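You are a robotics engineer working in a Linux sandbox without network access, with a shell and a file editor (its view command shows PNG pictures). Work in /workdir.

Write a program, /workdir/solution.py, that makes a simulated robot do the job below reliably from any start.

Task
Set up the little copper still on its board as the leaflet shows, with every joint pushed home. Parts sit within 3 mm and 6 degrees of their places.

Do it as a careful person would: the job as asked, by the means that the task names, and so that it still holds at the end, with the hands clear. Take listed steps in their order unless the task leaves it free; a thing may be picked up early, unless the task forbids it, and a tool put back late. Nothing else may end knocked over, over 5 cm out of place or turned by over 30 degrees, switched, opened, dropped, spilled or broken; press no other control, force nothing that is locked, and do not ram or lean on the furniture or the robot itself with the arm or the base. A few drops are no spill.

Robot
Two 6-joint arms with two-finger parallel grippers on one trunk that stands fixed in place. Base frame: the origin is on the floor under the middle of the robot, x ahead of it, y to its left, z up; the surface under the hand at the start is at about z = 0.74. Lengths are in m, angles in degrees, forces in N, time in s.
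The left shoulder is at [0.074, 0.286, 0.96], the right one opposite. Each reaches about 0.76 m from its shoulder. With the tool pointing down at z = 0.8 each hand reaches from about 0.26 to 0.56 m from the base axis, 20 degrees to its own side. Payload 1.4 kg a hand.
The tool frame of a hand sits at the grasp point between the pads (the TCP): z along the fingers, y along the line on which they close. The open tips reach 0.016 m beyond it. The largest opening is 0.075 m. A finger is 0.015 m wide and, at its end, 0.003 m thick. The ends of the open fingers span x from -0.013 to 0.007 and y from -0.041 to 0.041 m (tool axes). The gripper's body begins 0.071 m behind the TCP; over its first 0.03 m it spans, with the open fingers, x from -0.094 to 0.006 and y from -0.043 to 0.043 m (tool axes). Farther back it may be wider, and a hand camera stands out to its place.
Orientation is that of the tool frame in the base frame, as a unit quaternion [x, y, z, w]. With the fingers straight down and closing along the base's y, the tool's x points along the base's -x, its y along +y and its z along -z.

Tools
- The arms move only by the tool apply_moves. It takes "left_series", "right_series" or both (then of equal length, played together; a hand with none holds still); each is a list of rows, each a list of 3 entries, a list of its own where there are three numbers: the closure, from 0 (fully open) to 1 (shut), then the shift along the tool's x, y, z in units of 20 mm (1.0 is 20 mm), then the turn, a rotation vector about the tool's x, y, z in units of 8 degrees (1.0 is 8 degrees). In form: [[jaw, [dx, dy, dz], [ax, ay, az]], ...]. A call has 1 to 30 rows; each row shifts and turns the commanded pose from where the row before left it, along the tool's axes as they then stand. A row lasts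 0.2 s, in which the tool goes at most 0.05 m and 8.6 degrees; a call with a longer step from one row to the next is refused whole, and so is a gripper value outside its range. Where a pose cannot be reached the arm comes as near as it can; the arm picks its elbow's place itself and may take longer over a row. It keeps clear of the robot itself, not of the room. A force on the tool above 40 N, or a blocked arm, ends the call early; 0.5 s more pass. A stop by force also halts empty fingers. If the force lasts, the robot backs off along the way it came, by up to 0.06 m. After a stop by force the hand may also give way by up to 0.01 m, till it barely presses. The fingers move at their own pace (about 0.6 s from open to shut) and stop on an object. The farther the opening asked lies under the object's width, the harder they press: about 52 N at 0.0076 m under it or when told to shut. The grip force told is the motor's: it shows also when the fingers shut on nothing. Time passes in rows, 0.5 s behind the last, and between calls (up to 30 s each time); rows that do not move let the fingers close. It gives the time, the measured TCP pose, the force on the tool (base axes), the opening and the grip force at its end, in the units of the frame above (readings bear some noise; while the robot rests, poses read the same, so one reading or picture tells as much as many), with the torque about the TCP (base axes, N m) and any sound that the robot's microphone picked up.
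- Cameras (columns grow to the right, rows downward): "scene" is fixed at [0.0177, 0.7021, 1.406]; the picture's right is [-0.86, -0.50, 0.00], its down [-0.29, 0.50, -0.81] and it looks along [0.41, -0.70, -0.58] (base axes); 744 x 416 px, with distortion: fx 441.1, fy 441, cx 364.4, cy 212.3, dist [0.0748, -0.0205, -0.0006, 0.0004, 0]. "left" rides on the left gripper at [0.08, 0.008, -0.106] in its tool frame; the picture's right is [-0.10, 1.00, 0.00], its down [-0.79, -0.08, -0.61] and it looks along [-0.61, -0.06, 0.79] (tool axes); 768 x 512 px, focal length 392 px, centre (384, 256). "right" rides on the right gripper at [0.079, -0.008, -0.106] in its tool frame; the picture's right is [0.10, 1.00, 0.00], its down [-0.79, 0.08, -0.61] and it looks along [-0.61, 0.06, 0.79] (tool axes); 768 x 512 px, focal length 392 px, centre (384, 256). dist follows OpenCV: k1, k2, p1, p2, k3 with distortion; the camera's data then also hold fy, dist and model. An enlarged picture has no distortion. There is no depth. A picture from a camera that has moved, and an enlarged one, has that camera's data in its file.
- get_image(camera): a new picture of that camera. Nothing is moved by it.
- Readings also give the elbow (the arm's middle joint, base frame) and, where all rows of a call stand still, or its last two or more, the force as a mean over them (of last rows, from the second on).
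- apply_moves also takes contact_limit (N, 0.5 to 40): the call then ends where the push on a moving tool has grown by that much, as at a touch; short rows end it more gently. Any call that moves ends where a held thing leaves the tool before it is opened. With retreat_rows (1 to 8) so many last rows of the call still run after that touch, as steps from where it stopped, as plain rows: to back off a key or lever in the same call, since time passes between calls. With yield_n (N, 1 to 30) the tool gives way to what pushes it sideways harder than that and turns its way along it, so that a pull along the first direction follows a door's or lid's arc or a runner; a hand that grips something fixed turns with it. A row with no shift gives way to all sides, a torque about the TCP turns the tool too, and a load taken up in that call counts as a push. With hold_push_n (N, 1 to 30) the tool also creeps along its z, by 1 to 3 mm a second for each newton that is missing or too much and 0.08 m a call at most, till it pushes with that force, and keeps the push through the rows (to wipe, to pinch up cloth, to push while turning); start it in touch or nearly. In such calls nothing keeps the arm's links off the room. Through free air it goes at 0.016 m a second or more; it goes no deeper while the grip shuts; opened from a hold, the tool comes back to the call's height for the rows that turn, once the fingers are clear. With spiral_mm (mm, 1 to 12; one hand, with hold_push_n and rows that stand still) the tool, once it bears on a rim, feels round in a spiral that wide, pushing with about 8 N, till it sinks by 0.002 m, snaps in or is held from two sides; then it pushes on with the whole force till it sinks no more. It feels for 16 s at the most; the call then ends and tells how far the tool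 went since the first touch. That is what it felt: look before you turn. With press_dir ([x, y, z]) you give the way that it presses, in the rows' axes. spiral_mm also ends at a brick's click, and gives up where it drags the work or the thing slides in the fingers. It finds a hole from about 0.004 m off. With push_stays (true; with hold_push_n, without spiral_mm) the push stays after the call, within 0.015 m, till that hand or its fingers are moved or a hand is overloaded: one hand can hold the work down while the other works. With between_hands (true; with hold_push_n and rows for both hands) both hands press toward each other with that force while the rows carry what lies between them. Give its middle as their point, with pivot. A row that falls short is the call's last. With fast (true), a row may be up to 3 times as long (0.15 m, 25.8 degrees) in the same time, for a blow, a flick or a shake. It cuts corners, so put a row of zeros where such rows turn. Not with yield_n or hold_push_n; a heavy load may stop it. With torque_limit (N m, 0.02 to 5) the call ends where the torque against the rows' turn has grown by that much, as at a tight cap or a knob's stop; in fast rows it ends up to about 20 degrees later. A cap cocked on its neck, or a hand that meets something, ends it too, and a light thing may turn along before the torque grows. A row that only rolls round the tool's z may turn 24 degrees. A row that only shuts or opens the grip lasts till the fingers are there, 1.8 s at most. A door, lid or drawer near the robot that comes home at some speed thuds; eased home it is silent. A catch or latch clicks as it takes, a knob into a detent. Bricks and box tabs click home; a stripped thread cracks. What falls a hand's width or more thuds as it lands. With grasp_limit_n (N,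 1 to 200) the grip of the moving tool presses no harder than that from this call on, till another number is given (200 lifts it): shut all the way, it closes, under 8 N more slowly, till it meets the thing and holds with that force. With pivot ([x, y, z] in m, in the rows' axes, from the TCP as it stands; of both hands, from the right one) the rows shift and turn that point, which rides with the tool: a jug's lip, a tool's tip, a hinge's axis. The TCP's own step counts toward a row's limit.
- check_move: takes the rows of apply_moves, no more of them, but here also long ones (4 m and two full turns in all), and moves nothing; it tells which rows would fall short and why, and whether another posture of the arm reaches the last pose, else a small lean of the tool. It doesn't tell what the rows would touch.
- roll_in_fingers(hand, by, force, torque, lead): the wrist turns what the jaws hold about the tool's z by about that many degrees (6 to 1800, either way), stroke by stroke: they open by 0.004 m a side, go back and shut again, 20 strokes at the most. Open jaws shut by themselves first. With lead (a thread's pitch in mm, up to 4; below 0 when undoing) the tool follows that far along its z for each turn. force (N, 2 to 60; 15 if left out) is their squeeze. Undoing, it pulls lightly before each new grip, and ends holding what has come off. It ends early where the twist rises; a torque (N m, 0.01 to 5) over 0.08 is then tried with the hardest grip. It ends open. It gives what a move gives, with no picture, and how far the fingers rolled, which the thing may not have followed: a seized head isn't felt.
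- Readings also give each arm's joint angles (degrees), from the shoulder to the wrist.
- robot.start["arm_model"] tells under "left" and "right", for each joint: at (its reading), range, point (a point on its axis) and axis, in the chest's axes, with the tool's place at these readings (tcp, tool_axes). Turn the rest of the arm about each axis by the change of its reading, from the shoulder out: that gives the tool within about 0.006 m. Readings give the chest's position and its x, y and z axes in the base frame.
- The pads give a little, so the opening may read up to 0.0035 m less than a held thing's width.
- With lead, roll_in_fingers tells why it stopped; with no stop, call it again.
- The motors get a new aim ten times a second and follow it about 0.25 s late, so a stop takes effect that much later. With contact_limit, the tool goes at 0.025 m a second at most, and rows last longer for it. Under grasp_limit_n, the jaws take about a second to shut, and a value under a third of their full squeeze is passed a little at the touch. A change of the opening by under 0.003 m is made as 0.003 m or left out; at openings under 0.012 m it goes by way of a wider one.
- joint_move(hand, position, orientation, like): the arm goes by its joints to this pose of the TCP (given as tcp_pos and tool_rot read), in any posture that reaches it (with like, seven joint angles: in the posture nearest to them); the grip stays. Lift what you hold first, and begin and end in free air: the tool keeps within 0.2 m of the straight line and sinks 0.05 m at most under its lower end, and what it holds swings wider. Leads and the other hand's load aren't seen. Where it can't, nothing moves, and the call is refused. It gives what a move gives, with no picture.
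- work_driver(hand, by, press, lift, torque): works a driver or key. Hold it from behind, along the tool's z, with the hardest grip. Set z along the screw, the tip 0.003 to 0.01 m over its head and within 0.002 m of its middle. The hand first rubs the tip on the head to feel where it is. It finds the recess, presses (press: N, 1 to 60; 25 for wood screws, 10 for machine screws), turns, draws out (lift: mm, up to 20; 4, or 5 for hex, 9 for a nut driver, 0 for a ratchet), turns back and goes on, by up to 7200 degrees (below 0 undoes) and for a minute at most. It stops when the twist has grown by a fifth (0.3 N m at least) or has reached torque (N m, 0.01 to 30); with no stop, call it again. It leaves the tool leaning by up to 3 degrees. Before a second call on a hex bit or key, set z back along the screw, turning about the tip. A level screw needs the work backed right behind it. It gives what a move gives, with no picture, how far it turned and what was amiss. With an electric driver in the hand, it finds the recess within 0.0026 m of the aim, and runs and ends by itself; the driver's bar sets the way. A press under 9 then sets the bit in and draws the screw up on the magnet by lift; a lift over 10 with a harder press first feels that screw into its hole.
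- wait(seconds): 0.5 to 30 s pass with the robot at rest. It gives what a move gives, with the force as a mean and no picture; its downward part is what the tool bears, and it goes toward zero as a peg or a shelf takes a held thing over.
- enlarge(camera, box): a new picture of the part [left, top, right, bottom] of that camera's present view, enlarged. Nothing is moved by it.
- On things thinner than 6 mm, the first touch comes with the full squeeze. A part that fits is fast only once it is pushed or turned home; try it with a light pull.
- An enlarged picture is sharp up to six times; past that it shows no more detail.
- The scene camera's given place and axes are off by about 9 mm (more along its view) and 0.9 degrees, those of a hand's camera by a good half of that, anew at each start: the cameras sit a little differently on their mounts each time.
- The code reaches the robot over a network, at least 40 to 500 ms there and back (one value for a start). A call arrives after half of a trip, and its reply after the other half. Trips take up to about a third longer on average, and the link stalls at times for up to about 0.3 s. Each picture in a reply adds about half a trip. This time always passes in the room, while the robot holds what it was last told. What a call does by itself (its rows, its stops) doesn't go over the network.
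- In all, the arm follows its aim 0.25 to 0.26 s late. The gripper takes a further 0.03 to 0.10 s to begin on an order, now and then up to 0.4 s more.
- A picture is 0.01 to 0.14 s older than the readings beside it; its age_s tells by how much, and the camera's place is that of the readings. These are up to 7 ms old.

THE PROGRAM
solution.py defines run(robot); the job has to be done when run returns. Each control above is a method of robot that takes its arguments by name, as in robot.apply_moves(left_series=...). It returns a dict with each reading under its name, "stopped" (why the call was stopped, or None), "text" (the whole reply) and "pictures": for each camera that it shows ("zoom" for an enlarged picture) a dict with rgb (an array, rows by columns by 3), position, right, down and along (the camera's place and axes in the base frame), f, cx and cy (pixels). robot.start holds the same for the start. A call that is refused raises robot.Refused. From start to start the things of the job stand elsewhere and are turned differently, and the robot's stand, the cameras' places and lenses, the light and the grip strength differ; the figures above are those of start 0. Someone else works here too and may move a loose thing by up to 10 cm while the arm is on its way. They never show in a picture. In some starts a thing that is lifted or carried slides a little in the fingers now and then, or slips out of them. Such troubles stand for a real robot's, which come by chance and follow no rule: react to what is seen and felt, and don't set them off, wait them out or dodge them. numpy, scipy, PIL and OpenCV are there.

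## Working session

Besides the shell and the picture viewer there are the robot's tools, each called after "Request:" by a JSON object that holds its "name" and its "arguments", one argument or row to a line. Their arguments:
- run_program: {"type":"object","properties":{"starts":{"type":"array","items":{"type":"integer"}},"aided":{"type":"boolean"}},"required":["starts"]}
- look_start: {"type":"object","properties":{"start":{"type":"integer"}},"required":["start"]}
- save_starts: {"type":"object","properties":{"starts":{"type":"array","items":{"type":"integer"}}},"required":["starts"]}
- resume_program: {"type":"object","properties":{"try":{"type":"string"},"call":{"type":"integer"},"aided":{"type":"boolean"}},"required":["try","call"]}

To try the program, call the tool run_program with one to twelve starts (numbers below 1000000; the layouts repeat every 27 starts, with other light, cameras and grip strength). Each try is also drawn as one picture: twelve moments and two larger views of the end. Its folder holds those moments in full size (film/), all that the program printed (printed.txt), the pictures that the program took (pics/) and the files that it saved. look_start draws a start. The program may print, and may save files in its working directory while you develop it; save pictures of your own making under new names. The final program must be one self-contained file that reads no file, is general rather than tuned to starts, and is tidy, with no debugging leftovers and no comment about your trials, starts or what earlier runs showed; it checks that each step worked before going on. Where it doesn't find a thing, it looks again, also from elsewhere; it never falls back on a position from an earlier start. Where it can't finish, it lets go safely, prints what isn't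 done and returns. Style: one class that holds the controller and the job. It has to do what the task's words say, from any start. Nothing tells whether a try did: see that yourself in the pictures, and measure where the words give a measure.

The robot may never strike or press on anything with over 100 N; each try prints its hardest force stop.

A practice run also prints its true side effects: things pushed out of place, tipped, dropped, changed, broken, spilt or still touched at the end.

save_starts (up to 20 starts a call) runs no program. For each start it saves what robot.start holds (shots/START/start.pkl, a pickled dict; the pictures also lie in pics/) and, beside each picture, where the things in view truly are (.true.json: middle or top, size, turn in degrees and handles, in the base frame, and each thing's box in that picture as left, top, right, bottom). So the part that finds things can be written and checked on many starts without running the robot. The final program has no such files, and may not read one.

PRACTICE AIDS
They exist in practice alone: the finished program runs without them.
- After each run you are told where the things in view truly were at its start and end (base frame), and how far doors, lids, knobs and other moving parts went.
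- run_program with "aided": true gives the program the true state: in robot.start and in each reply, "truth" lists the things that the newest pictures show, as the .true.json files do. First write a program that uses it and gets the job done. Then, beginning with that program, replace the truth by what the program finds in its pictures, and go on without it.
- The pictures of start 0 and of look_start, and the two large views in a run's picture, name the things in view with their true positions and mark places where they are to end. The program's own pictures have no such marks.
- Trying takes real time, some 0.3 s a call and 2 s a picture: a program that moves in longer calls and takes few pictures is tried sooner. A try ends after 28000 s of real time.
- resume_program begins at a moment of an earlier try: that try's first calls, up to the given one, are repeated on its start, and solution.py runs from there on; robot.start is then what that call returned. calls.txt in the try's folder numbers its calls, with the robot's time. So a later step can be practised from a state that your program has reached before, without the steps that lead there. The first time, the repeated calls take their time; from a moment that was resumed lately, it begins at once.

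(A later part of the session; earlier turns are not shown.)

```bash
cd /workdir && cat src/50_arm.py
```

```text
# ---------------------------------------------------------------- arms

SIDE = {"left": 1, "right": -1}
OTHER = {"left": "right", "right": "left"}
JOINT_LOW = np.array([-148, -88, 2, -88, 2, -118]) * DEG
JOINT_HIGH = np.array([173, 118, 175, 88, 178, 118]) * DEG
UPPER_ARM, FOREARM, ELBOW_SET = 0.264, np.hypot(0.245, 0.06), np.arctan2(0.06, 0.245)
WRIST_LINK = 0.074
WRIST_TO_TCP = np.array([0.044, 0.0, 0.1663])
TOOL_AHEAD = np.array([[0.0, 0, 1], [0, 1, 0], [-1, 0, 0]])
FOLDED = np.array([0, -15, 80, 70, 90, 0]) * DEG
PARKED = np.array([-55, -10, 90, 70, 90, 0]) * DEG
FULL_OPENING, SHUT = 0.075, 2.5 * MM
FAR = 0.03
LOCAL_ERROR = spread(0.55 * MM, 0.13 * DEG)
HAND_BALLS = MM * np.array(
    [(x, y, -73, 19) for x in (-81, -57, -33, -9) for y in (-30, -10, 10, 30)] + [(-82, 0, -95, 24)]
    + [(-44, 0, z, 37) for z in (-105, -135)] + [(x, 0, -121, 13) for x in (0, 20, 40, 60)]
    + [(83, y, -116, 22) for y in (-13, 13)], float)
LINK_BALLS = np.array([(t, 0.05) for t in np.arange(0, 1.01, 0.2)] + [(t, 0.045) for t in np.arange(1.2, 2.01, 0.2)]
                      + [(2.5, 0.042), (3, 0.042), (4, 0.045)])


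def arm_foot(hand):
    return np.array([0.06, 0.3 * SIDE[hand], 0.96])


def bearing(hand, point):
    """Direction and distance of a point, in plan, from the foot of an arm."""
    offset = np.asarray(point)[..., :2] - arm_foot(hand)[:2]
    return np.arctan2(offset[..., 1], offset[..., 0]), norm(offset)


def tool_axes(heading, tilt, roll=0.0):
    """The tool leaning by tilt from straight down, its fingers toward heading."""
    return rot(2, heading) @ rot(1, np.pi / 2 - tilt) @ TOOL_AHEAD @ rot(2, roll)


def forward(hand, q):
    """For joint angles q: the tool's pose, and the places of shoulder, elbow, forearm end, wrist and wrist motor."""
    side = SIDE[hand]
    plane = rot(2, -side * q[..., 0])
    fore = q[..., 1] + q[..., 2] - ELBOW_SET
    pitch = q[..., 1] + q[..., 2] + q[..., 3] - np.pi / 2
    joints = [arm_foot(hand) + 0.02 * plane[..., 0]]
    for length, angle in ((UPPER_ARM, q[..., 1]), (FOREARM, fore), (WRIST_LINK, pitch + np.pi / 2), (0.06, pitch)):
        joints.append(joints[-1] + length * (np.sin(angle)[..., None] * plane[..., 0] + np.cos(angle)[..., None] * UP))
    axes = plane @ rot(1, pitch) @ rot(2, side * (q[..., 4] - np.pi / 2)) @ rot(0, -side * q[..., 5]) @ TOOL_AHEAD
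    return pose(axes, joints[3] + axes @ WRIST_TO_TCP), np.stack(joints, -2)


def backward(hand, tool):
    """Joint angles for tool poses, and the room (radians) left to the nearest limit; below 0 is out of reach."""
    side = SIDE[hand]
    wrist = tool[..., :3, 3] - tool[..., :3, :3] @ WRIST_TO_TCP - arm_foot(hand)
    heading = np.arctan2(wrist[..., 1], wrist[..., 0])
    a = rot(2, -heading) @ tool[..., :3, :3] @ TOOL_AHEAD.T
    pitch = wrap(np.arctan2(-a[..., 2, 0], a[..., 0, 0]) - np.pi / 2) + np.pi / 2
    sway, roll = np.arcsin(np.clip(a[..., 1, 0], -1, 1)), np.arctan2(-a[..., 1, 2], a[..., 1, 1])
    x = norm(wrist[..., :2]) - 0.02 - WRIST_LINK * np.cos(pitch)
    z = wrist[..., 2] + WRIST_LINK * np.sin(pitch)
    cos = (x * x + z * z - UPPER_ARM ** 2 - FOREARM ** 2) / (2 * UPPER_ARM * FOREARM)
    bend = np.arccos(np.clip(cos, -1, 1))
    upper = np.arctan2(x, z) - np.arctan2(FOREARM * np.sin(bend), UPPER_ARM + FOREARM * np.cos(bend))
    elbow = bend + ELBOW_SET
    nod = pitch - upper - elbow + np.pi / 2
    q = np.stack([-side * heading, upper, elbow, nod, np.pi / 2 + side * sway, -side * roll], -1)
    room = np.minimum(q - JOINT_LOW, JOINT_HIGH - q).min(-1)
    room = np.minimum(room, np.minimum(bend / 3, (70 * DEG - abs(sway))))
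    room = np.minimum(room, (norm(wrist[..., :2]) - 0.05) * 5)
    return q, np.where(abs(cos) < 1, room, -1.0)


def fault_slopes(hand, q):
    """How far the tool is off its reading for each of an arm's possible faults, at their likely size."""
    tool, joints = forward(hand, q)
    tip, foot, axes = tool[..., :3, 3], arm_foot(hand), np.moveaxis(tool[..., :3, :3], -1, 0)
    shoulder, elbow, forearm, wrist, motor = np.moveaxis(joints, -2, 0)
    across = rot(2, -SIDE[hand] * q[..., 0])[..., 1]
    hinges = [(UP, foot, 0.5), (across, shoulder, 1.0), (across, elbow, 0.6), (across, forearm, 2.6),
              (unit(motor - wrist), wrist, 1.5), (axes[2], wrist, 1.6)]
    hinges += [(axis, foot, 0.8) for axis in np.eye(3)] + [(axis, tip, 0.4) for axis in axes]
    slides = [(axis, 7.0) for axis in np.eye(3)] + [(axis, 2.5) for axis in axes]
    columns = [np.concatenate([np.cross(axis, tip - point), axis + 0 * tip], -1) * size * DEG
               for axis, point, size in hinges]
    columns += [np.concatenate([axis + 0 * tip, 0 * tip], -1) * size * MM for axis, size in slides]
    return np.stack(columns, -1)


def likeness(q, spell, sightings):
    """How much of the error that the faults leave unexplained a posture shares with sighted ones.

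    A spell is a time with the same load, in which the error is more alike.
    """
    apart = (np.square(q[..., None, :] - np.reshape([s.q for s in sightings], (-1, 6))) * (1, 1, 1, 1, 1, 0.3)).sum(-1)
    return np.exp(-apart / 0.5) * np.array([1 + 2 * (s.spell == spell) for s in sightings])


def learn_faults(arm):
    """Regresses the arm's error on all the sightings of its true pose."""
    if arm.sightings:
        arm.slopes = np.vstack([fault_slopes(arm.hand, s.q) for s in arm.sightings])
        alike = np.array([likeness(s.q, s.spell, arm.sightings) for s in arm.sightings])
        noise = block_diag(*[s.noise for s in arm.sightings])
        arm.gain = np.linalg.inv(arm.slopes @ arm.slopes.T + np.kron(alike, LOCAL_ERROR) + noise)
        arm.weights = arm.gain @ np.concatenate([s.error for s in arm.sightings])


def pose_error(arm, q):
    """The expected step from the tool's pose as read to its true pose."""
    local = likeness(q, arm.spell, arm.sightings) @ arm.weights.reshape(-1, 6) @ LOCAL_ERROR
    return fault_slopes(arm.hand, q) @ (arm.slopes.T @ arm.weights) + local


def pose_doubt(arm, q):
    slopes = fault_slopes(arm.hand, q)
    shared = slopes @ arm.slopes.T + np.kron(likeness(q, arm.spell, arm.sightings), LOCAL_ERROR)
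    return slopes @ slopes.T + 3 * LOCAL_ERROR - shared @ arm.gain @ shared.T + spread(0.6 * MM, 0.15 * DEG)


def sighting(q, spell, reading, tool):
    """What the pictures alone told of a fitted tool's error."""
    sharp = np.linalg.inv(tool.cov)
    noise = np.linalg.inv(sharp - np.linalg.inv(tool.prior) + np.linalg.inv(spread(0.05, 10 * DEG)))
    error = difference(tool.mean, reading) + noise @ sharp @ difference(tool.pose, tool.mean)
    return Rec(q=q, spell=spell, error=error, noise=noise + spread(0.25 * MM, 0.07 * DEG))


def true_tool(arm, q):
    return nudged(forward(arm.hand, q)[0], pose_error(arm, q))


def order_for(arm, tool):
    """The pose to command so that the tool truly gets to these poses, its joint angles and their room."""
    order = tool
    for _ in range(2):
        order = nudged(tool, -pose_error(arm, backward(arm.hand, order)[0]))
    return (order, *backward(arm.hand, order))


def strain(q, room):
    """A cost for postures near a limit, with a straight elbow or with a far turned wrist."""
    cost = 2 * np.clip(1 - room / (14 * DEG), 0, 1) ** 2 + 4 * np.clip(1 - room / (2.5 * DEG), 0, 1)
    cost = cost + 6 * np.clip(1 - (q[..., 2] - ELBOW_SET) / (20 * DEG), 0, 1)
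    cost = cost + 0.5 * (q[..., 4] - np.pi / 2) ** 2 + 0.12 * q[..., 5] ** 2
    return np.where((room > 0.3 * DEG) & (abs(q[..., 0]) < 105 * DEG), cost, np.inf)


def hand_pieces(tool, opening):
    """The hand as (shape name, pose) pairs."""
    return [("finger+", tool @ pose(position=(0, opening / 2, 0))),
            ("finger-", tool @ pose(position=(0, -opening / 2, 0))), ("palm", tool), ("lens", tool)]


@lru_cache(None)
def finger_points():
    points = []
    for z in (16, 13, 9, 5, 0, -6, -12, -19, -26, -33, -41, -49, -58):
        back, front, inner, outer = (np.interp(-z, -np.array(FINGER)[:, 0], column)
                                     for column in np.array(FINGER).T[1:])
        across = np.linspace(back, front, 2 + int((front - back) / (6 if z > -10 else 12)))
        points += [(x, y, z) for x in across for y in (inner, outer)]
    return np.array(points) * MM


def hand_balls(opening):
    """The hand as balls in the tool's frame, rows of x, y, z and radius; those of the fingers are points."""
    finger = np.c_[finger_points() + (0, opening / 2, 0), np.zeros(len(finger_points()))]
    return np.vstack([HAND_BALLS, finger, finger * (1, -1, 1, 1)])


def link_balls(hand, q):
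    """The arm's links as balls: first those of the upper arm."""
    joints = forward(hand, q)[1]
    share = np.array([np.interp(LINK_BALLS[:, 0], range(5), column) for column in np.eye(5)]).T
    centres = share @ joints
    return np.concatenate([centres, np.broadcast_to(LINK_BALLS[:, 1:], centres.shape[:-1] + (1,))], -1)


def arm_balls(hand, q, tool, opening, every):
    """A whole arm as balls, with only some of the fingers' points."""
    fingers = hand_balls(opening)[len(HAND_BALLS)::every]
    return np.concatenate([placed_balls(tool, np.vstack([HAND_BALLS, fingers])), link_balls(hand, q)], -2)


def placed_balls(frames, balls):
    centres = apply(frames, balls[:, :3])
    return np.concatenate([centres, np.broadcast_to(balls[:, 3:], centres.shape[:-1] + (1,))], -1)


def gap_to_things(balls, things):
    """The least gap (up to FAR) between each set of balls and the things, which are (name, pose) pairs."""
    flat = balls.reshape(-1, 4)
    gap, low, high = np.full(len(flat), FAR), flat[:, :3].min(0), flat[:, :3].max(0)
    for name, frame in things:
        shape = shape_of(name)
        middle = apply(frame, shape.middle[None])[0]
        if norm(middle - np.clip(middle, low, high)) < shape.radius + FAR + flat[:, 3].max():
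            local = apply(inverse(frame), flat[:, :3])
            near = np.flatnonzero(np.maximum(shape.low - local, local - shape.high).max(1) < FAR + flat[:, 3])
            if len(near):
                gap[near] = np.minimum(gap[near], distance(shape, local[near]) - flat[near, 3])
    return gap.reshape(balls.shape[:-1]).min(-1)


def gap_to_table(balls):
    return (balls[..., 2] - balls[..., 3]).min(-1) - TABLE_Z


def gap_between(balls, others):
    """The least gap between each set of balls and the matching set of others."""
    gap = np.inf
    for ball in np.moveaxis(others[..., None, :], -3, 0):
        offset = balls[..., :3] - ball[..., :3]
        gap = np.minimum(gap, (np.sqrt(dot(offset, offset)) - balls[..., 3] - ball[..., 3]).min(-1))
    return gap


def hand_mask(view, opening, margin):
    """The pixels of a hand camera's view that its own hand covers."""
    mask = np.zeros(view.size[::-1], np.uint8)
    for name, frame in hand_pieces(view.carrier.pose, opening)[:2]:
        for piece in SHAPES[name]:
            cover(view, mask, apply(frame, np.array(piece[1]) * MM))
    for half, front in ((opening / MM / 2 + 25, -58), (52, -66)):
        palm = [(x, y, z) for x in (-96, 6) for y in (-half, half) for z in (-85, front)]
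        cover(view, mask, apply(view.carrier.pose, np.array(palm) * MM))
    return np.uint8(cv2.distanceTransform(1 - mask, cv2.DIST_L2, 3) <= margin * view.f / 0.11)


def reachable(hand, q):
    again, room = backward(hand, forward(hand, q)[0])
    return (room > 0) & (norm(again - q) < DEG)


def displaced(hand, q, offsets):
    """The postures that have the tool shifted by offsets; where that is out of reach, only the shoulder lifts."""
    moved, room = backward(hand, shifted(forward(hand, q)[0], offsets))
    return np.where(room[..., None] > 2 * DEG, moved, q - 2.2 * offsets[..., 2:] * np.eye(6)[1])


def through(postures):
    """Closely spaced postures on the straight legs through some."""
    legs = [np.linspace(a, b, 2 + int((abs(b - a).max() + norm(b[:3] - a[:3])) / (3 * DEG)))[1:]
            for a, b in zip(postures, postures[1:])]
    return np.vstack([postures[0], *legs])


def free_nodes(hand, ends, groups, test):
    """The two ends, and of the groups of postures those that can be reached and pass the test."""
    nodes = np.vstack(groups)
    nodes = nodes[reachable(hand, nodes)]
    return np.vstack([ends, nodes[test(nodes)]])


def shortest_way(nodes, test, weights):
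    """Postures that pass the test along a way over some of the nodes, from the first to the second, or None.

    The way is short, the more so near nodes of great weight. Legs that run near a failed posture are tried later.
    """
    scale = (1, 1, 1, 0.5, 0.5, 0.3)
    lengths, passed = norm((nodes[:, None] - nodes) * scale), np.eye(len(nodes), dtype=bool)
    costs = (lengths + lengths ** 2 + 0.05) * (weights[:, None] + weights)
    for _ in range(300):
        reach, before = dijkstra(costs, indices=1, return_predecessors=True)
        if np.isinf(reach[0]):
            break
        path = [0]
        while path[-1] != 1:
            path.append(before[path[-1]])
        for a, b in zip(path, path[1:]):
            leg = through(nodes[[a, b]])[1:]
            if not passed[a, b] and len(failed := leg[~test(leg)]):
                away = norm((nodes - failed[len(failed) // 2]) * scale)
                costs[((away[:, None] + away - lengths) * lengths < 0.008) & ~passed] *= 1.5
                costs[a, b] = costs[b, a] = 0
                break
            passed[a, b] = passed[b, a] = True
        else:
            return through(nodes[path])
    return None


def rows_for(poses, jaw):
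    """The rows of apply_moves that lead through commanded poses."""
    steps = inverse(poses[:-1]) @ poses[1:]
    return [[jaw, (step[:3, 3] / 0.02).tolist(), (rotvec(step[:3, :3]) / (8 * DEG)).tolist()] for step in steps]


def between(start, end, count):
    """Poses on the straight way from start to end, without start."""
    return nudged(start, np.outer(np.arange(1, count + 1) / count, difference(end, start)))


def paced(poses, pace, ease):
    """Poses, one for each row, along a way: no step is over pace, and the first and last steps are shorter."""
    steps = [difference(b, a) for a, b in zip(poses, poses[1:])]
    effort = np.r_[0, np.cumsum([max(norm(s[:3]) / pace, norm(s[3:]) / min(7 * DEG, 5 * pace), 1e-9) for s in steps])]
    count = int(np.ceil(effort[-1] + 2 * ease))
    speed = np.minimum(np.minimum(np.arange(1, count + 1), np.arange(count, 0, -1)) / (ease + 1), 1)
    at = np.interp(np.cumsum(speed) / speed.sum() * effort[-1], effort, np.arange(len(poses)))
    index = np.minimum(at.astype(int), len(steps) - 1)
    return np.concatenate([poses[:1], nudged(poses[index], np.array(steps)[index] * (at - index)[:, None])])
```

```bash
cd /workdir && cat src/83_plan.py src/86_job.py
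```

```text
    # ------------------------------------------------------------ choosing grasps

    def place(self, name, frame, grasps, lift=LIFT * UP, opening=open_width, rough=False):
        """A pose of a part, with a cost for each hand, twin and grasp; nearness to things is added when it matters."""
        frames = frame @ twins(name, 12 if rough else 36)
        tools = frames[:, None] @ np.array([grasp.frame for grasp in grasps])
        costs = np.full((2,) + tools.shape[:2], np.inf, np.float32)
        halves = np.array([open_width(grasp.width) / 2 for grasp in grasps])
        tip = halves * abs(tools[..., 2, 1]) - 0.016 * tools[..., 2, 2]
        likely = (tools[..., 2, 2] < 0.6) & (tools[..., 2, 3] - tip > TABLE_Z)
        likely[likely] = gap_to_table(placed_balls(tools[likely], HAND_BALLS[[0, 3, 12, 15, -2, -1]])) > 0
        tools = tools[likely]
        for cost, arm in zip(costs, self.arms.values()):
            if len(tools):
                posture = backward(arm.hand, tools) if rough else order_for(arm, tools)[1:]
                tried = [2 * np.exp(-np.square((tools - tool) * (2, 2, 2, 20)).sum((1, 2))) for tool in arm.failures]
                roll = abs(posture[0][:, 5] - arm.q[5]) * bool(arm.holds)
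                cost[likely] = strain(*posture) + 2 * tools[:, 2, 1] ** 2 + 0.1 * roll + sum(tried)
        return Rec(name=name, frames=frames, costs=costs, least=costs.min(1), checked=np.isinf(costs), lift=lift,
                   opening=opening, fee=FEES["upright" if is_level(frame) else "lying"])

    def nearness(self, arm, tools, opening, obstacles):
        """A cost for the nearness to things and limits on a way of the tool."""
        _, q, room = order_for(arm, tools)
        if room.min() < 0 or (gap := self.gaps(arm, q, tools, opening, obstacles).min()) < -0.5 * MM:
            return np.inf
        return np.interp(gap / MM, (-0.5, 1.1, 1.2, 4, 9), (8, 3, 0.6, 0.25, 0)) + 0.25 * strain(q, room).max()

    def way_in(self, arm, tool, opening, obstacles):
        """Where the open fingers best come from to a grasp, from above or from behind: its cost and direction."""
        above = unit(UP - tool[2, 1] * tool[:3, 1] - 0.15 * tool[:3, 2])
        best = (np.inf, -tool[:3, 2])
        for fee, direction in ((0.0, above), (0.3, unit(above - tool[:3, 2])), (0.4, -tool[:3, 2])):
            if fee < best[0]:
                tools = shifted(tool, np.outer((0, 0.008, 0.02, APPROACH), direction))
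                best = min(best, (fee + self.nearness(arm, tools, opening, obstacles), direction),
                           key=lambda way: way[0])
        return best

    def check_grasp(self, place, hand, grasps, number):
        """Adds the cost of nearness for a grasp's best twin at a place. Gives whether that was still to do."""
        index = (hand, place.costs[hand, :, number].argmin(), number)
        if place.checked[index]:
            return False
        arm, grasp, frame = list(self.arms.values())[hand], grasps[number], place.frames[index[1]]
        tool, obstacles = frame @ grasp.frame, self.obstacles([place.name])
        cost = self.nearness(arm, shifted(tool, np.outer((0, 0.5, 1), place.lift)), grasp.width, obstacles)
        if np.isfinite(cost):
            cost += self.way_in(arm, tool, place.opening(grasp.width), obstacles + [(place.name, frame)])[0]
        place.costs[hand, ~place.checked[hand, :, number], number] += 0.1 * min(cost, 2)
        place.costs[index] += cost
        place.checked[index], place.least[hand, number] = True, place.costs[hand, :, number].min()
        return True

    def seat_of(self, name):
        """The pose that a part has to end in."""
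        if name == "neck":
            ends = [apply(self.things[n].pose, np.array([[0, 0, z * MM]]))[0] for n, z in (("dome", 49), ("worm", 70))]
            along = ends[1] - ends[0]
            return pose(rot(2, np.arctan2(along[1], along[0])), np.r_[np.mean(ends, 0)[:2], ends[0][2] - 21 * MM])
        return self.things[PARTS[name].base].pose @ PARTS[name].seat

    def lift_for(self, name):
        """The step by which a part gets free: up out of its base, up from the table, or out from under the platform."""
        thing = self.things[name]
        if thing.parent is not None:
            return PARTS[name].over * UP
        covered = gap_to_things(points_of(name, shifted(thing.pose, 1.5 * LIFT * UP)), self.bulk[:1]) < MM
        return LIFT * (0.4 * UP + X if covered else UP)

    def free_spots(self, name):
        """Places on the table, handy for the arms, where a part may be put down for a new grasp."""
        spots = np.array([(x, y, TABLE_Z) for x in np.arange(0.3, 0.6, 0.02) for y in np.arange(-0.5, 0.51, 0.02)])
        balls = np.c_[spots + 0.015 * UP, np.full(len(spots), shape_of(name).radius + 0.005)]
        gap = gap_to_things(balls[:, None], self.obstacles([name]))
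        chosen = []
        for wish in [(x, y) for x in (0.34, 0.48) for y in (-0.35, -0.15, 0.0, 0.15, 0.35)]:
            cost = np.where(gap > 0.005, norm(spots[:, :2] - wish) - 3 * gap, np.inf)
            if cost.min() < 0.1 and all(norm(spots[cost.argmin()] - spot) > 0.05 for spot in chosen):
                chosen.append(spots[cost.argmin()])
        return chosen

    def stops_for(self, name, grasps):
        """The places in which a part may be laid on the table to be taken anew."""
        return [self.place(name, standing(*spot[:2], yaw) @ rest, grasps, rough=True)
                for spot in self.free_spots(name) for rest in resting_poses(name)
                for yaw in np.arange(0, 1 if is_level(rest) and name not in SYMMETRY else 360, 45) * DEG]

    def route(self, start, seat, stops, grasps, own, limit):
        """The cheapest route and its cost; what it rests on is checked, unless that cost is over the limit."""
        for _ in range(4000):
            cost, legs = cheapest_route(start, seat, stops, own)
            if cost > limit or not any([self.check_grasp(place, hand, grasps, number)
                                        for hand, number, *places in legs for place in places]):
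                return cost, legs
        return np.inf, []

    def meeting_cost(self, name, frame, arms, tools, grasps):
        """A cost for the nearness of two hands that are on one part in the air, to each other and to all else."""
        obstacles, widths = self.obstacles([name]), [open_width(grasp.width) for grasp in grasps]
        balls = [arm_balls(arm.hand, backward(arm.hand, tool)[0], tool, width, 3)
                 for arm, tool, width in zip(arms, tools, widths)]
        apart = gap_between(*balls)
        balls = np.vstack(balls + [points_of(name, frame)])
        if apart < 0.012 or min(gap_to_things(balls, obstacles), gap_to_table(balls)) < 0.025:
            return np.inf
        obstacles.append((name, frame))
        return np.interp(apart, (0.012, 0.035), (1.5, 0)) + sum(
            self.way_in(arms[k], tools[k], widths[k], obstacles + hand_pieces(tools[1 - k], widths[1 - k]))[0]
            for k in (0, 1))

    def pairs_apart(self, name, grasps, ends, own):
        """Random pairs of grasps, cheap at the two ends, that leave room for two hands; and the second's twins."""
        odds = [np.exp(-0.7 * np.float64(own + place.least[hand])) for place, hand in ends]
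        if not all(map(np.sum, odds)):
            return [], []
        numbers = np.array([self.random.choice(len(grasps), 6000, p=chance / chance.sum()) for chance in odds]).T
        holds = np.array([grasp.frame for grasp in grasps])[numbers]
        turns = self.random.choice(twins(name, 12), len(numbers))
        balls = np.vstack([HAND_BALLS, hand_balls(0.03)[len(HAND_BALLS)::24]])
        apart = gap_between(placed_balls(holds[:, 0], balls), placed_balls(turns @ holds[:, 1], balls)) > 0.018
        return numbers[apart], turns[apart]

    def hand_over(self, hand, start, seat, grasps, own, best):
        """The cheapest of the best plan so far and of many random ways to pass the part on in the air."""
        name, count, uniform = start.name, 30000, self.random.uniform
        arms, ends = list(self.arms.values())[::1 - 2 * hand], [(start, hand), (seat, 1 - hand)]
        numbers, turns = self.pairs_apart(name, grasps, ends, own)
        if not len(numbers):
            return best
        chosen = self.random.integers(len(numbers), size=count)
        numbers, turns = numbers[chosen], turns[chosen]
        holds = np.array([grasp.frame for grasp in grasps])[numbers]
        axes = tool_axes(SIDE[arms[0].hand] * uniform(-1.9, 0.3, count), uniform(0, 1.8, count), uniform(-2, 2, count))
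        frames = pose(axes, uniform((0.28, -0.2, 0.82), (0.52, 0.2, 1.0), (count, 3))) @ inverse(holds[:, 0])
        tools = np.stack([frames @ holds[:, 0], frames @ turns @ holds[:, 1]], 1)
        in_air = FEES["hand-over"] + 5 * (tools[:, 0, 2, 3] - 0.82) + sum(
            0.5 * strain(*backward(arm.hand, tools[:, k])) for k, arm in enumerate(arms))

        def total(k):
            return in_air[k] + sum(own[n] + place.least[side, n] for (place, side), n in zip(ends, numbers[k].T))

        for k in np.argsort(total(np.arange(count)))[:1500]:
            if total(k) < best.cost:
                in_air[k] += self.meeting_cost(name, frames[k], arms, tools[k], [grasps[n] for n in numbers[k]])
            while total(k) < best.cost:
                if not any([self.check_grasp(place, side, grasps, n) for (place, side), n in zip(ends, numbers[k])]):
                    onward = Rec(arm=arms[1], grasp=grasps[numbers[k, 1]], twin=turns[k])
                    best = Rec(cost=total(k), hand=hand, number=numbers[k, 0], goal=frames[k], to="hand", onward=onward)
        return best

    def first_place(self, name):
        """A part's grasps, their own costs and its present place; if it is held, only its grasp will do there."""
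        thing, grasps, arm = self.things[name], grasps_of(name), self.holder()
        if arm:
            grasps = grasps + [altered(arm.grasp, frame=inverse(thing.mean))]
        start = self.place(name, thing.pose, grasps, self.lift_for(name))
        if arm:
            start.checked[:], start.least[:], start.least[list(SIDE).index(arm.hand), -1] = True, np.inf, 0.0
        return grasps, np.array([grasp.cost for grasp in grasps], np.float32), start

    def plan(self, name, aside=False):
        """Chooses hand and grasp for a part, and where it goes: to its seat, or to the table or the other hand first.

        A part that is to be set aside goes to the table. Gives None if there is no way.
        """
        (grasps, own, start), best = self.first_place(name), Rec(cost=np.inf, hand=None)

        def better(end, stops, limit):
            cost, legs = self.route(start, end, stops, grasps, own, limit)
            if cost >= limit:
                return best
            hand, number, _, put = legs[0]
            return Rec(cost=cost + aside * end.fee, hand=hand, number=number,
                       to="table" if aside or put is not end else "seat",
                       goal=put.frames[put.costs[hand, :, number].argmin()])

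        if aside:
            for stop in self.stops_for(name, grasps):
                best = better(stop, [], best.cost - stop.fee)
        else:
            seat = self.place(name, self.seat_of(name), grasps, PARTS[name].over * UP, release_width)
            best = better(seat, [], GOOD_ENOUGH)
            if best.hand is None:
                for hand in (0, 1):
                    best = self.hand_over(hand, start, seat, grasps, own, best)
                best = better(seat, self.stops_for(name, grasps), best.cost)
        if best.hand is None:
            return None
        best.arm, best.grasp = list(self.arms.values())[best.hand], grasps[best.number]
        best.twin = inverse(self.things[name].pose) @ start.frames[start.costs[best.hand, :, best.number].argmin()]
        dbg_plan(self, name, best)  #DBG
        return best

    def grasp_cost(self, name):
        """The cost of the cheapest grasp of a part where it lies."""
        grasps, own, start = self.first_place(name)
        while True:
            costs = own + start.least
            hand, number = np.unravel_index(costs.argmin(), costs.shape)
            if not self.check_grasp(start, hand, grasps, number):
                return costs.min()

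    def barred_parts(self):
        """The parts that can be grasped now, but hardly once the parts before them are in their places."""
        things, later = self.things, {}
        self.things = dict(things)
        for name in PARTS:
            if name in self.known() and name != "neck":
                later[name] = self.grasp_cost(name)
            self.things[name] = body(self.seat_of(name))
        self.things = things
        log("later", {n: round(float(c), 1) for n, c in later.items()})  #DBG
        return [name for name, cost in later.items()
                if cost > GOOD_ENOUGH and cost > self.grasp_cost(name) + GOOD_ENOUGH]

    # ------------------------------------------------------------ the job

    def next_part(self):
        return next((name for name in PARTS if name not in self.seated), None)

    def trace(self, name):
        """Looks once for a thing that is not needed now but may lie in the way; if it does not show, forgets it."""
        self.attempt(self.refind, name)
        if name in self.lost:
            self.lost.remove(name)
            del self.things[name]

    def advance(self, name):
        """Takes the next step with a part: finds it, or takes it to its place or to a stop on the way there."""
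        if "board" not in self.known():
            return self.refind("board")
        if not self.holder():
            if name not in self.known():
                return self.refind(name)
            if self.lost:
                return self.trace(min(self.lost))
            plan = self.plan(name, aside=name in self.barred)
            if plan is None:
                self.lose(name)
                raise Trouble(f"no grasp takes the {name} to its place")
            self.pick(name, plan)
        self.make_room(arm := self.holder())
        if not arm.holds:
            raise Trouble(f"the {name} slipped out of the {arm.hand} hand")
        plan = self.plan(name) if arm.holds == name and name not in self.barred else None
        if plan is None:
            self.barred = [other for other in self.barred if other != name]
            return self.set_aside(arm)
        if plan.to == "seat":
            return self.seat(arm, name, plan.goal)
        return self.pass_on(arm, plan) if plan.to == "hand" else self.put_down(arm, plan.goal)

    def attempt(self, step, *arguments):
        """Runs a step. Gives what went wrong, or None."""
        try:
            step(*arguments)
        except (Trouble, self.robot.Refused, np.linalg.LinAlgError) as trouble:
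            log("TROUBLE", step.__name__, trouble)  #DBG
            return str(trouble)
        return None

    def recover(self, again):
        """Gets the hands clear after a trouble; if it is the same trouble again, the empty ones go out of the way."""
        self.call("wait", seconds=1)
        for arm in sorted(self.arms.values(), key=lambda arm: bool(arm.holds)):
            self.attempt(self.draw_back, arm)
            if again and not arm.holds:
                self.attempt(self.park, arm)

    def assemble(self):
        """Keeps at the first part that is not home till all are; the barred ones are brought near beforehand."""
        steps, troubles = [], [None]
        while name := next(iter(self.barred), self.next_part()):
            if name not in steps:
                dbg_save(self, name)  #DBG
                for arm in self.arms.values():
                    arm.failures.clear()
            steps.append(name)
            if steps.count(name) > TRIES or troubles.count(NOT_SEEN.format(name)) > 1:
                raise Trouble(troubles[-1] or f"the {name} could not be taken in a way that fits its place")
            if trouble := self.attempt(self.advance, name):
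                self.recover(trouble == troubles[-1])
                troubles.append(trouble)

    def inspect(self):
        """Looks at the whole still from both sides, and makes sure that the parts which show are still home."""
        points = np.vstack([apply(self.things[name].pose, shape_of(name).coarse) for name in PARTS])
        for arm in self.arms.values():
            self.open_to(arm, 0.0, grasp_limit_n=10)
            tool = self.vantage(arm, points.mean(0), (10, 35), (0.3, 0.45), lambda view: sum(
                self.shown_share(view, name, self.things[name].pose) for name in PARTS), 10)
            if tool is not None:
                self.attempt(self.travel, arm, tool)
        support = self.look(list(self.arms.values()), points)[1]
        for name in PARTS:
            length, share = backing(support, name)
            if length > 600 and share < 0.3:
                self.seated.remove(name)

    def build(self):
        if dbg_resume(self): return self.assemble(), self.inspect()  #DBG
        self.find_things(self.survey())
        for name in [*PARTS, *FIXTURES]:
            if name not in self.known():
                self.trace(name)
        self.barred = self.barred_parts()
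        self.assemble()
        self.inspect()

    def work(self):
        trouble = self.attempt(self.build)
        if self.holder():
            self.set_aside(self.holder())
        if arm := self.holder():
            self.attempt(self.lower, arm, standing(0, 0))
            self.attempt(self.open_and_leave, arm)
        for arm in self.arms.values():
            self.attempt(self.park, arm)
        missing = [name for name in PARTS if name not in self.seated]
        if missing:
            print(f"Not done: {', '.join(missing)} not in place" + (f" ({trouble})." if trouble else "."))
        else:
            print("The still is set up." + (f" The last look failed: {trouble}." if trouble else ""))


def run(robot):
    return dbg_run(StillBuilder(robot))  #DBG
    StillBuilder(robot).work()
```

```bash
cd /workdir && cat src/82_survey.py; cat src/10_head.py
```

```text
    # ------------------------------------------------------------ finding the things

    def calibrate_mount(self, arm):
        """Measures how the camera sits on the hand, from where the fingers show in its picture."""
        view = make_view(self.call("get_image", camera=arm.hand)["pictures"][arm.hand], None)
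        view.hidden[int(0.77 * view.size[1]):] = 1
        fingers = {name: body(frame) for name, frame in hand_pieces(np.eye(4), arm.width)[:2]}
        doubt = spread(3.5 * MM, 0.4 * DEG) + np.outer(*[np.r_[6 * MM * arm.mount[:3, 2], 0, 0, 0]] * 2)
        fits = [(0.5, arm.mount)]
        for shift in np.mgrid[-6:7:4, -6:7:4, -18:19:6].reshape(3, -1).T * MM:
            view.carrier = body(arm.mount, doubt)
            view.carrier.pose = arm.mount @ pose(position=shift)
            fits.append((backing(fit([view], fingers, (8, 6, 5, 4, 3, 2, 2, 1.5)))[1], view.carrier.pose))
        log("mount", arm.hand, max(f[0] for f in fits), difference(max(fits, key=lambda pair: pair[0])[1], arm.mount) * 1000)  #DBG
        arm.mount = max(fits, key=lambda pair: pair[0])[1]

    def survey_view(self, arm, x, y, z, heading, tilt):
        """Takes a view from a pose, given for the left hand. The view keeps its own carrier and readings."""
        side = SIDE[arm.hand]
        q, _ = backward(arm.hand, pose(tool_axes(side * heading * DEG, tilt * DEG), (x, side * y, z)))
        self.follow(arm, q)
        view = self.snap(arm)
        view.carrier = body(arm.tool.pose, arm.tool.prior)
        view.arm, view.q, view.reading = arm, arm.q, arm.reading
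        return view

    def adjust(self, views, reaches):
        """Fits survey views and the things found so far, and learns the arms' errors from them."""
        for arm in self.arms.values():
            arm.sightings = [s for s in arm.sightings if s.spell >= 0]
        support = fit(views, self.things, reaches)
        for k, view in enumerate(views):
            length, share = backing({key: v for key, v in support.items() if key[0] == k})
            view.good = length > 200 and share > 0.45
            if view.good:
                view.arm.sightings.append(sighting(view.q, -1, view.reading, view.carrier))
        for arm in self.arms.values():
            learn_faults(arm)
            self.predict(arm)
        for view in views:
            expected = nudged(view.reading, pose_error(view.arm, view.q))
            view.carrier.mean, view.carrier.prior = expected, 2 * pose_doubt(view.arm, view.q)
            if not view.good:
                view.carrier.pose = expected.copy()
        return support

    def survey(self):
        """Looks over the whole table with both hands' cameras."""
        views = []
        for arm in self.arms.values():
            self.park(self.other(arm))
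            self.calibrate_mount(arm)
            self.open_to(arm, 0.0, grasp_limit_n=10)
            views += [self.survey_view(arm, *place) for place in SURVEY]
        return views

    def find_board(self, views):
        """Finds the board while the cameras' poses are still in doubt, and corrects them by it."""
        low, best = np.array([0.12, -0.6]), Rec(support=0.0)
        for _, frame in likely_places(table_share(views, low, (160, 300), []), low, "board", np.eye(4), 4):
            trial = Rec(views=[altered(view, carrier=body(view.carrier.pose, view.carrier.prior)) for view in views],
                        board=on_table(frame, 0.02, 8 * DEG))
            showing = [view for view in trial.views if self.shown_share(view, "board", frame) > 0.4]
            for view in showing:
                aim(view, {"board": trial.board}, 50, 4)
            if showing:
                trial.support = backing(fit(showing, {"board": trial.board}, (12, 10, 8, 6, 4, 3, 2, 1.5)))[1]
                best = max(best, trial, key=lambda t: t.support)
        if best.support < 0.4:
            raise Trouble("the board is not to be seen")
        self.things["board"] = best.board
        for view, fitted in zip(views, best.views):
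            view.carrier.pose = fitted.carrier.pose
        self.adjust(views, (3, 2, 1.5))

    def accept(self, finds, least):
        """Takes over, the best first, the finds that show well enough and lie where nothing else does."""
        log("finds", " ".join("%s %.2f(%.0f)" % (f.name[:5], f.support, lean_of(f.pose) / DEG) for f in sorted(finds, key=lambda find: -find.support)[:16]))  #DBG
        for find in sorted(finds, key=lambda find: -find.support):
            others = [(name, thing.pose) for name, thing in self.known().items()]
            if find.support > least and find.name not in self.known() and not overlaps(find.name, find.pose, others) \
                    and not any(encloses(*other, middle_of(find.name, find.pose)) for other in others):
                self.put_on_record(find.name, on_table(find.pose, 5 * MM, 4 * DEG))

    def put_on_record(self, name, thing):
        """Notes a thing's new place; the parts that sit on it have gone along."""
        old, self.things[name] = self.things.get(name), thing
        self.lost.discard(name)
        for other, child in list(self.things.items()):
            if old is not None and child.parent is old:
                self.put_on_record(other, body(thing.pose @ child.mean, child.prior, thing))

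    def in_holder(self, views):
        """The best find of the neck in its holder, which may have been seen the wrong way round."""
        places = self.things["pipe holder"].pose @ pose(rot(2, (0, np.pi))) @ NECK_IN_HOLDER
        return best_of(try_place(views, "neck", place, {}) for place in places)

    def put_in_holder(self):
        holder = self.things["pipe holder"]
        self.put_on_record("neck", body(holder.pose @ NECK_IN_HOLDER, spread(0.4 * MM, 0.4 * DEG), holder))

    def find_things(self, views):
        """Finds the things in the survey's views; each round corrects the cameras and seeks the doubtful anew."""
        self.find_board(views)
        for least, sure in ((0.33, 0.5), (0.36, 0.45), (0.36, 0.35)):
            wanted = [(name, np.eye(4)) for name in [*PARTS, *FIXTURES] if name not in [*self.things, "neck"]]
            self.accept(search(views, wanted, self.things), least)
            if "pipe holder" in self.things and "neck" not in self.things:
                holder = self.in_holder(views).pose @ inverse(NECK_IN_HOLDER)
                self.things["pipe holder"] = on_table(holder, 5 * MM, 4 * DEG)
                self.put_in_holder()
            for view in views:
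                if not view.good:
                    aim(view, self.things, 12, 2)
            support = self.adjust(views, (6, 4, 3, 2, 1.5))
            log("shares", " ".join("%s %.0f/%.2f" % (n[:5], *backing(support, n)) for n in self.things))  #DBG
            self.things = {name: thing for name, thing in self.things.items()
                           if name == "board" or all(np.greater(backing(support, name), (300, sure)))}
        self.remember(self.things, support)
        self.find_bulk(views)
        self.searching = False
        dbg_survey(self, views)  #DBG

    def find_bulk(self, views):
        """Finds the edge of the arms' platform, and the leaflet and the bottles from where they hide the table."""
        frames, shifts = standing(0, 0, np.arange(-4, 4.1, 0.5) * DEG), np.outer(np.arange(-20, 21, 2) * MM, X)
        platform = hunt(views, "platform", frames, np.tile(shifts, (len(frames), 1, 1)), 1)[0]
        log("platform", platform[:2, 3] * 1000, yaw_of(platform) / DEG)  #DBG
        low, others = np.array([0.5, -0.8]), [(name, thing.pose) for name, thing in self.things.items()]
        self.bulk, share = [("platform", platform)], table_share(views, low, (125, 400), others)
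        for name, sought, levels in (("leaflet", "leaflet", 1), ("bottles", "bottle", 3)):
            for score, frame in likely_places(share[:levels], low, sought, np.eye(4), 5):
                if score > 0.2 and frame[0, 3] > 0.62 and not overlaps(sought, frame, self.obstacles(), 0.02):
                    self.bulk.append((name, frame))
                    log("bulk", name, "%.2f" % score, frame[:2, 3], round(yaw_of(frame) / DEG))  #DBG
                    break

    # ------------------------------------------------------------ finding a thing again

    def shown_spots(self, view, spots):
        """Which of the spots on the table a view shows."""
        hidden = view.hidden.copy()
        for name, frame, *_ in view.screens + [(name, thing.pose) for name, thing in self.known(["board"]).items()]:
            cover(view, hidden, apply(frame, shape_of(name).coarse))
        pixels, depth = project(view, spots)
        return in_picture(altered(view, hidden=hidden), pixels, depth) * np.minimum(0.35 / abs(depth), 1)

    def new_views(self, point, ranges, worth, views, focus=None):
        """Looks at a point from a side that the views so far lack. Gives a wide view, and a close one of the focus."""
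        arm = min(self.arms.values(),
                  key=lambda arm: bearing(arm.hand, point)[1] - 0.08 * (arm is self.worker) + bool(arm.holds))
        eyes = np.reshape([lens_of(view)[:3, 3] for view in views], (-1, 3))
        self.park(self.other(arm))
        self.open_to(arm, 0.0, grasp_limit_n=10)
        tool = self.vantage(arm, point, (25, 75), ranges,
                            lambda view: 4 * worth(view) + 12 * norm(eyes - lens_of(view)[:3, 3]).min(initial=0.15))
        if tool is None:
            return []
        self.travel(arm, tool)
        return [altered(view, carrier=body(arm.tool.pose), slack=arm.tool.cov + spread(0.3 * MM, 0.08 * DEG))
                for view in self.look([arm], focus)[0]]

    def refind(self, name):
        """Finds a thing that is lost or missing; meanwhile the hands keep high, since it may lie anywhere.

        If it has not moved at all, it only shows faintly, and less is asked of its edges from then on.
        """
        self.searching = True
        try:
            for arm in self.arms.values():
                self.rise(arm)
            finds = [find for find in self.look_round(name) if find.support > 0.4]
        finally:
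            self.searching = False
        if not finds:
            raise Trouble(NOT_SEEN.format(name))
        old, find = self.things.get(name), best_of(finds)
        if old and old.parent is None and norm(difference(old.pose, find.pose)[:3]) < 8 * MM:
            self.clarity[name] *= 0.7
        self.note(find)
        log("REFOUND", name, self.things[name].pose[:3, 3] * 1000, "lean %.0f" % (lean_of(self.things[name].pose) / DEG), dbg_truth(self, name))  #DBG

    def look_round(self, name):
        """Looks for a thing round its last place first, then farther and farther off. Gives the finds examined."""
        spots = np.array([(x, y, TABLE_Z + 0.01) for x in np.arange(0.17, 0.8, 0.03)
                          for y in np.arange(-0.66, 0.67, 0.03)])
        hope, views, examined = np.full(len(spots), 0.015), [], []
        if name in self.things:
            hope += np.exp(-np.square(norm((spots - self.things[name].pose[:3, 3])[:, :2]) / 0.11))
        for count in range(1, 17):
            point = spots[(np.exp(-np.square(norm(spots[:, None] - spots) / 0.08)) @ hope).argmax()]
            new = self.new_views(point, (0.26, 0.5),
                                 lambda view: self.shown_spots(view, spots) @ hope / hope.sum(), views)
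            hope *= 1 - 0.55 * (self.shown_spots(new[0], spots) if new else norm(spots - point) < 0.1)
            views += new
            if len(views) > 2 and (count < 6 or count % 2 == 0):
                tried = [(find.name, find.pose) for find in examined]
                finds = [find for find in self.seek(name, views, count < 6)
                         if not overlaps(name, find.pose, tried, 2 * MM)]
                examined += [self.examine(best_of(finds))] if finds else []
                if examined and examined[-1].support > 0.52:
                    break
        return examined

    def beside(self, name):
        """The known things, but for those that a thing carries and takes along."""
        return self.known({"board": self.seated, "pipe holder": ["neck"]}.get(name, ()))

    def likely(self, finds, known):
        """The finds that show fairly well and lie on their seats or where nothing else does."""
        others = [(name, thing.pose) for name, thing in known.items() if name != "pipe holder"]
        log("finds", " ".join("%.2f(%.0f)" % (f.support, lean_of(f.pose) / DEG) for f in sorted(finds, key=lambda find: -find.support)[:12]))  #DBG
        return [find for find in finds if find.support > 0.3 and height_of(find.name, find.pose) > -6 * MM
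                and (norm(self.off_seat(find)[:3]) < 5 * MM or not overlaps(find.name, find.pose, others))]

    def seek(self, name, views, thorough):
        """Tries a thing in its old place, on its seat and all over the table; if thorough, also on things near by."""
        known = self.beside(name)
        finds = search(views, [(name, rest) for rest in resting_poses(name)], known)
        if name in PARTS and finds:
            finds += hunt_fallen(views, name, middle_of(name, best_of(finds).pose), 0.016, known)
        if name in self.things:
            finds.append(try_place(views, name, self.things[name].pose, known, LOOSE_DOUBT if name in PARTS else None))
        if name == "neck" and "pipe holder" in known:
            finds.append(self.in_holder(views))
        if self.has_base(name):
            finds.append(self.on_seat(name, views))
        if thorough and name in PARTS and name in self.things and max(find.support for find in finds) < 0.6:
            finds += hunt_fallen(views, name, middle_of(name, self.things[name].pose), 0.072, known)
        return self.likely(finds, known)

    def examine(self, find):
        """Looks closely at a find from three sides. Gives what fits best there."""
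        name, views, middle = find.name, [], middle_of(find.name, find.pose)
        points = middle + (shape_of(name).radius + 0.01) * BALL
        for _ in range(3):
            views += self.new_views(middle, (0.22, 0.42),
                                    lambda view: self.shown_share(view, name, find.pose), views, points)
        known = self.beside(name)
        wide = [view for view in views if view.f < 1.2 * self.arms["left"].focal]
        finds = [try_place(wide, name, find.pose, known, find.doubt)]
        if name in PARTS:
            finds += hunt_fallen(wide, name, middle, 0.02, known)
        finds = [try_place(views, name, other.pose, known, other.doubt, 6) for other in finds]
        dbg_examined(self, views, best_of(finds))  #DBG
        return best_of(self.likely(finds, known) or [altered(find, support=0.0)])

    def has_base(self, name):
        return name in PARTS and set(bases_of(name)) <= {"board", *self.seated}

    def off_seat(self, find):
        """The step from a part's seat to where it was found; a long one if the seat is not there yet."""
        return difference(find.pose, self.aligned(find.name, find.pose)) if self.has_base(find.name) else np.ones(6)

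    def note(self, find):
        """Records where a thing was found: home on its base, askew on it, in its holder or lying loose."""
        name, frame, off, holder = find.name, find.pose, self.off_seat(find), self.known().get("pipe holder")
        if norm(off[:2]) < 0.02 and -5 * MM < off[2] < PARTS[name].over:
            doubt = spread(0.5 * MM, 0.3 * DEG) if is_home(off) else SEAT_DOUBT
            self.put_on_record(name, body(frame, doubt, self.things[PARTS[name].base]))
            self.seated += [name] * (is_home(off) and name not in self.seated)
        elif name == "neck" and holder and is_home(difference(frame, holder.pose @ NECK_IN_HOLDER) / 2.5):
            self.put_in_holder()
        else:
            self.put_on_record(name, on_table(levelled(name, frame), 3 * MM, 3 * DEG))
"""Sets up the copper still on its board, in the order of the leaflet.

The arms' readings are only roughly right, so the work is guided by sight: shape models
of the parts are fitted to the edges in the pictures, together with the cameras' poses.
One hand holds a part while the other hand's camera watches it being lined up.
"""
from contextlib import contextmanager
from functools import lru_cache
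from types import SimpleNamespace as Rec

import cv2
import numpy as np
from scipy.linalg import block_diag
from scipy.sparse.csgraph import dijkstra
from scipy.spatial import ConvexHull
from scipy.spatial.transform import Rotation

MM = 0.001
DEG = np.pi / 180
TABLE_Z = 0.74
UP = np.array([0.0, 0.0, 1.0])
BALL = np.array([v / np.linalg.norm(v) for v in np.mgrid[-1:2, -1:2, -1:2].reshape(3, -1).T if v.any()])
```

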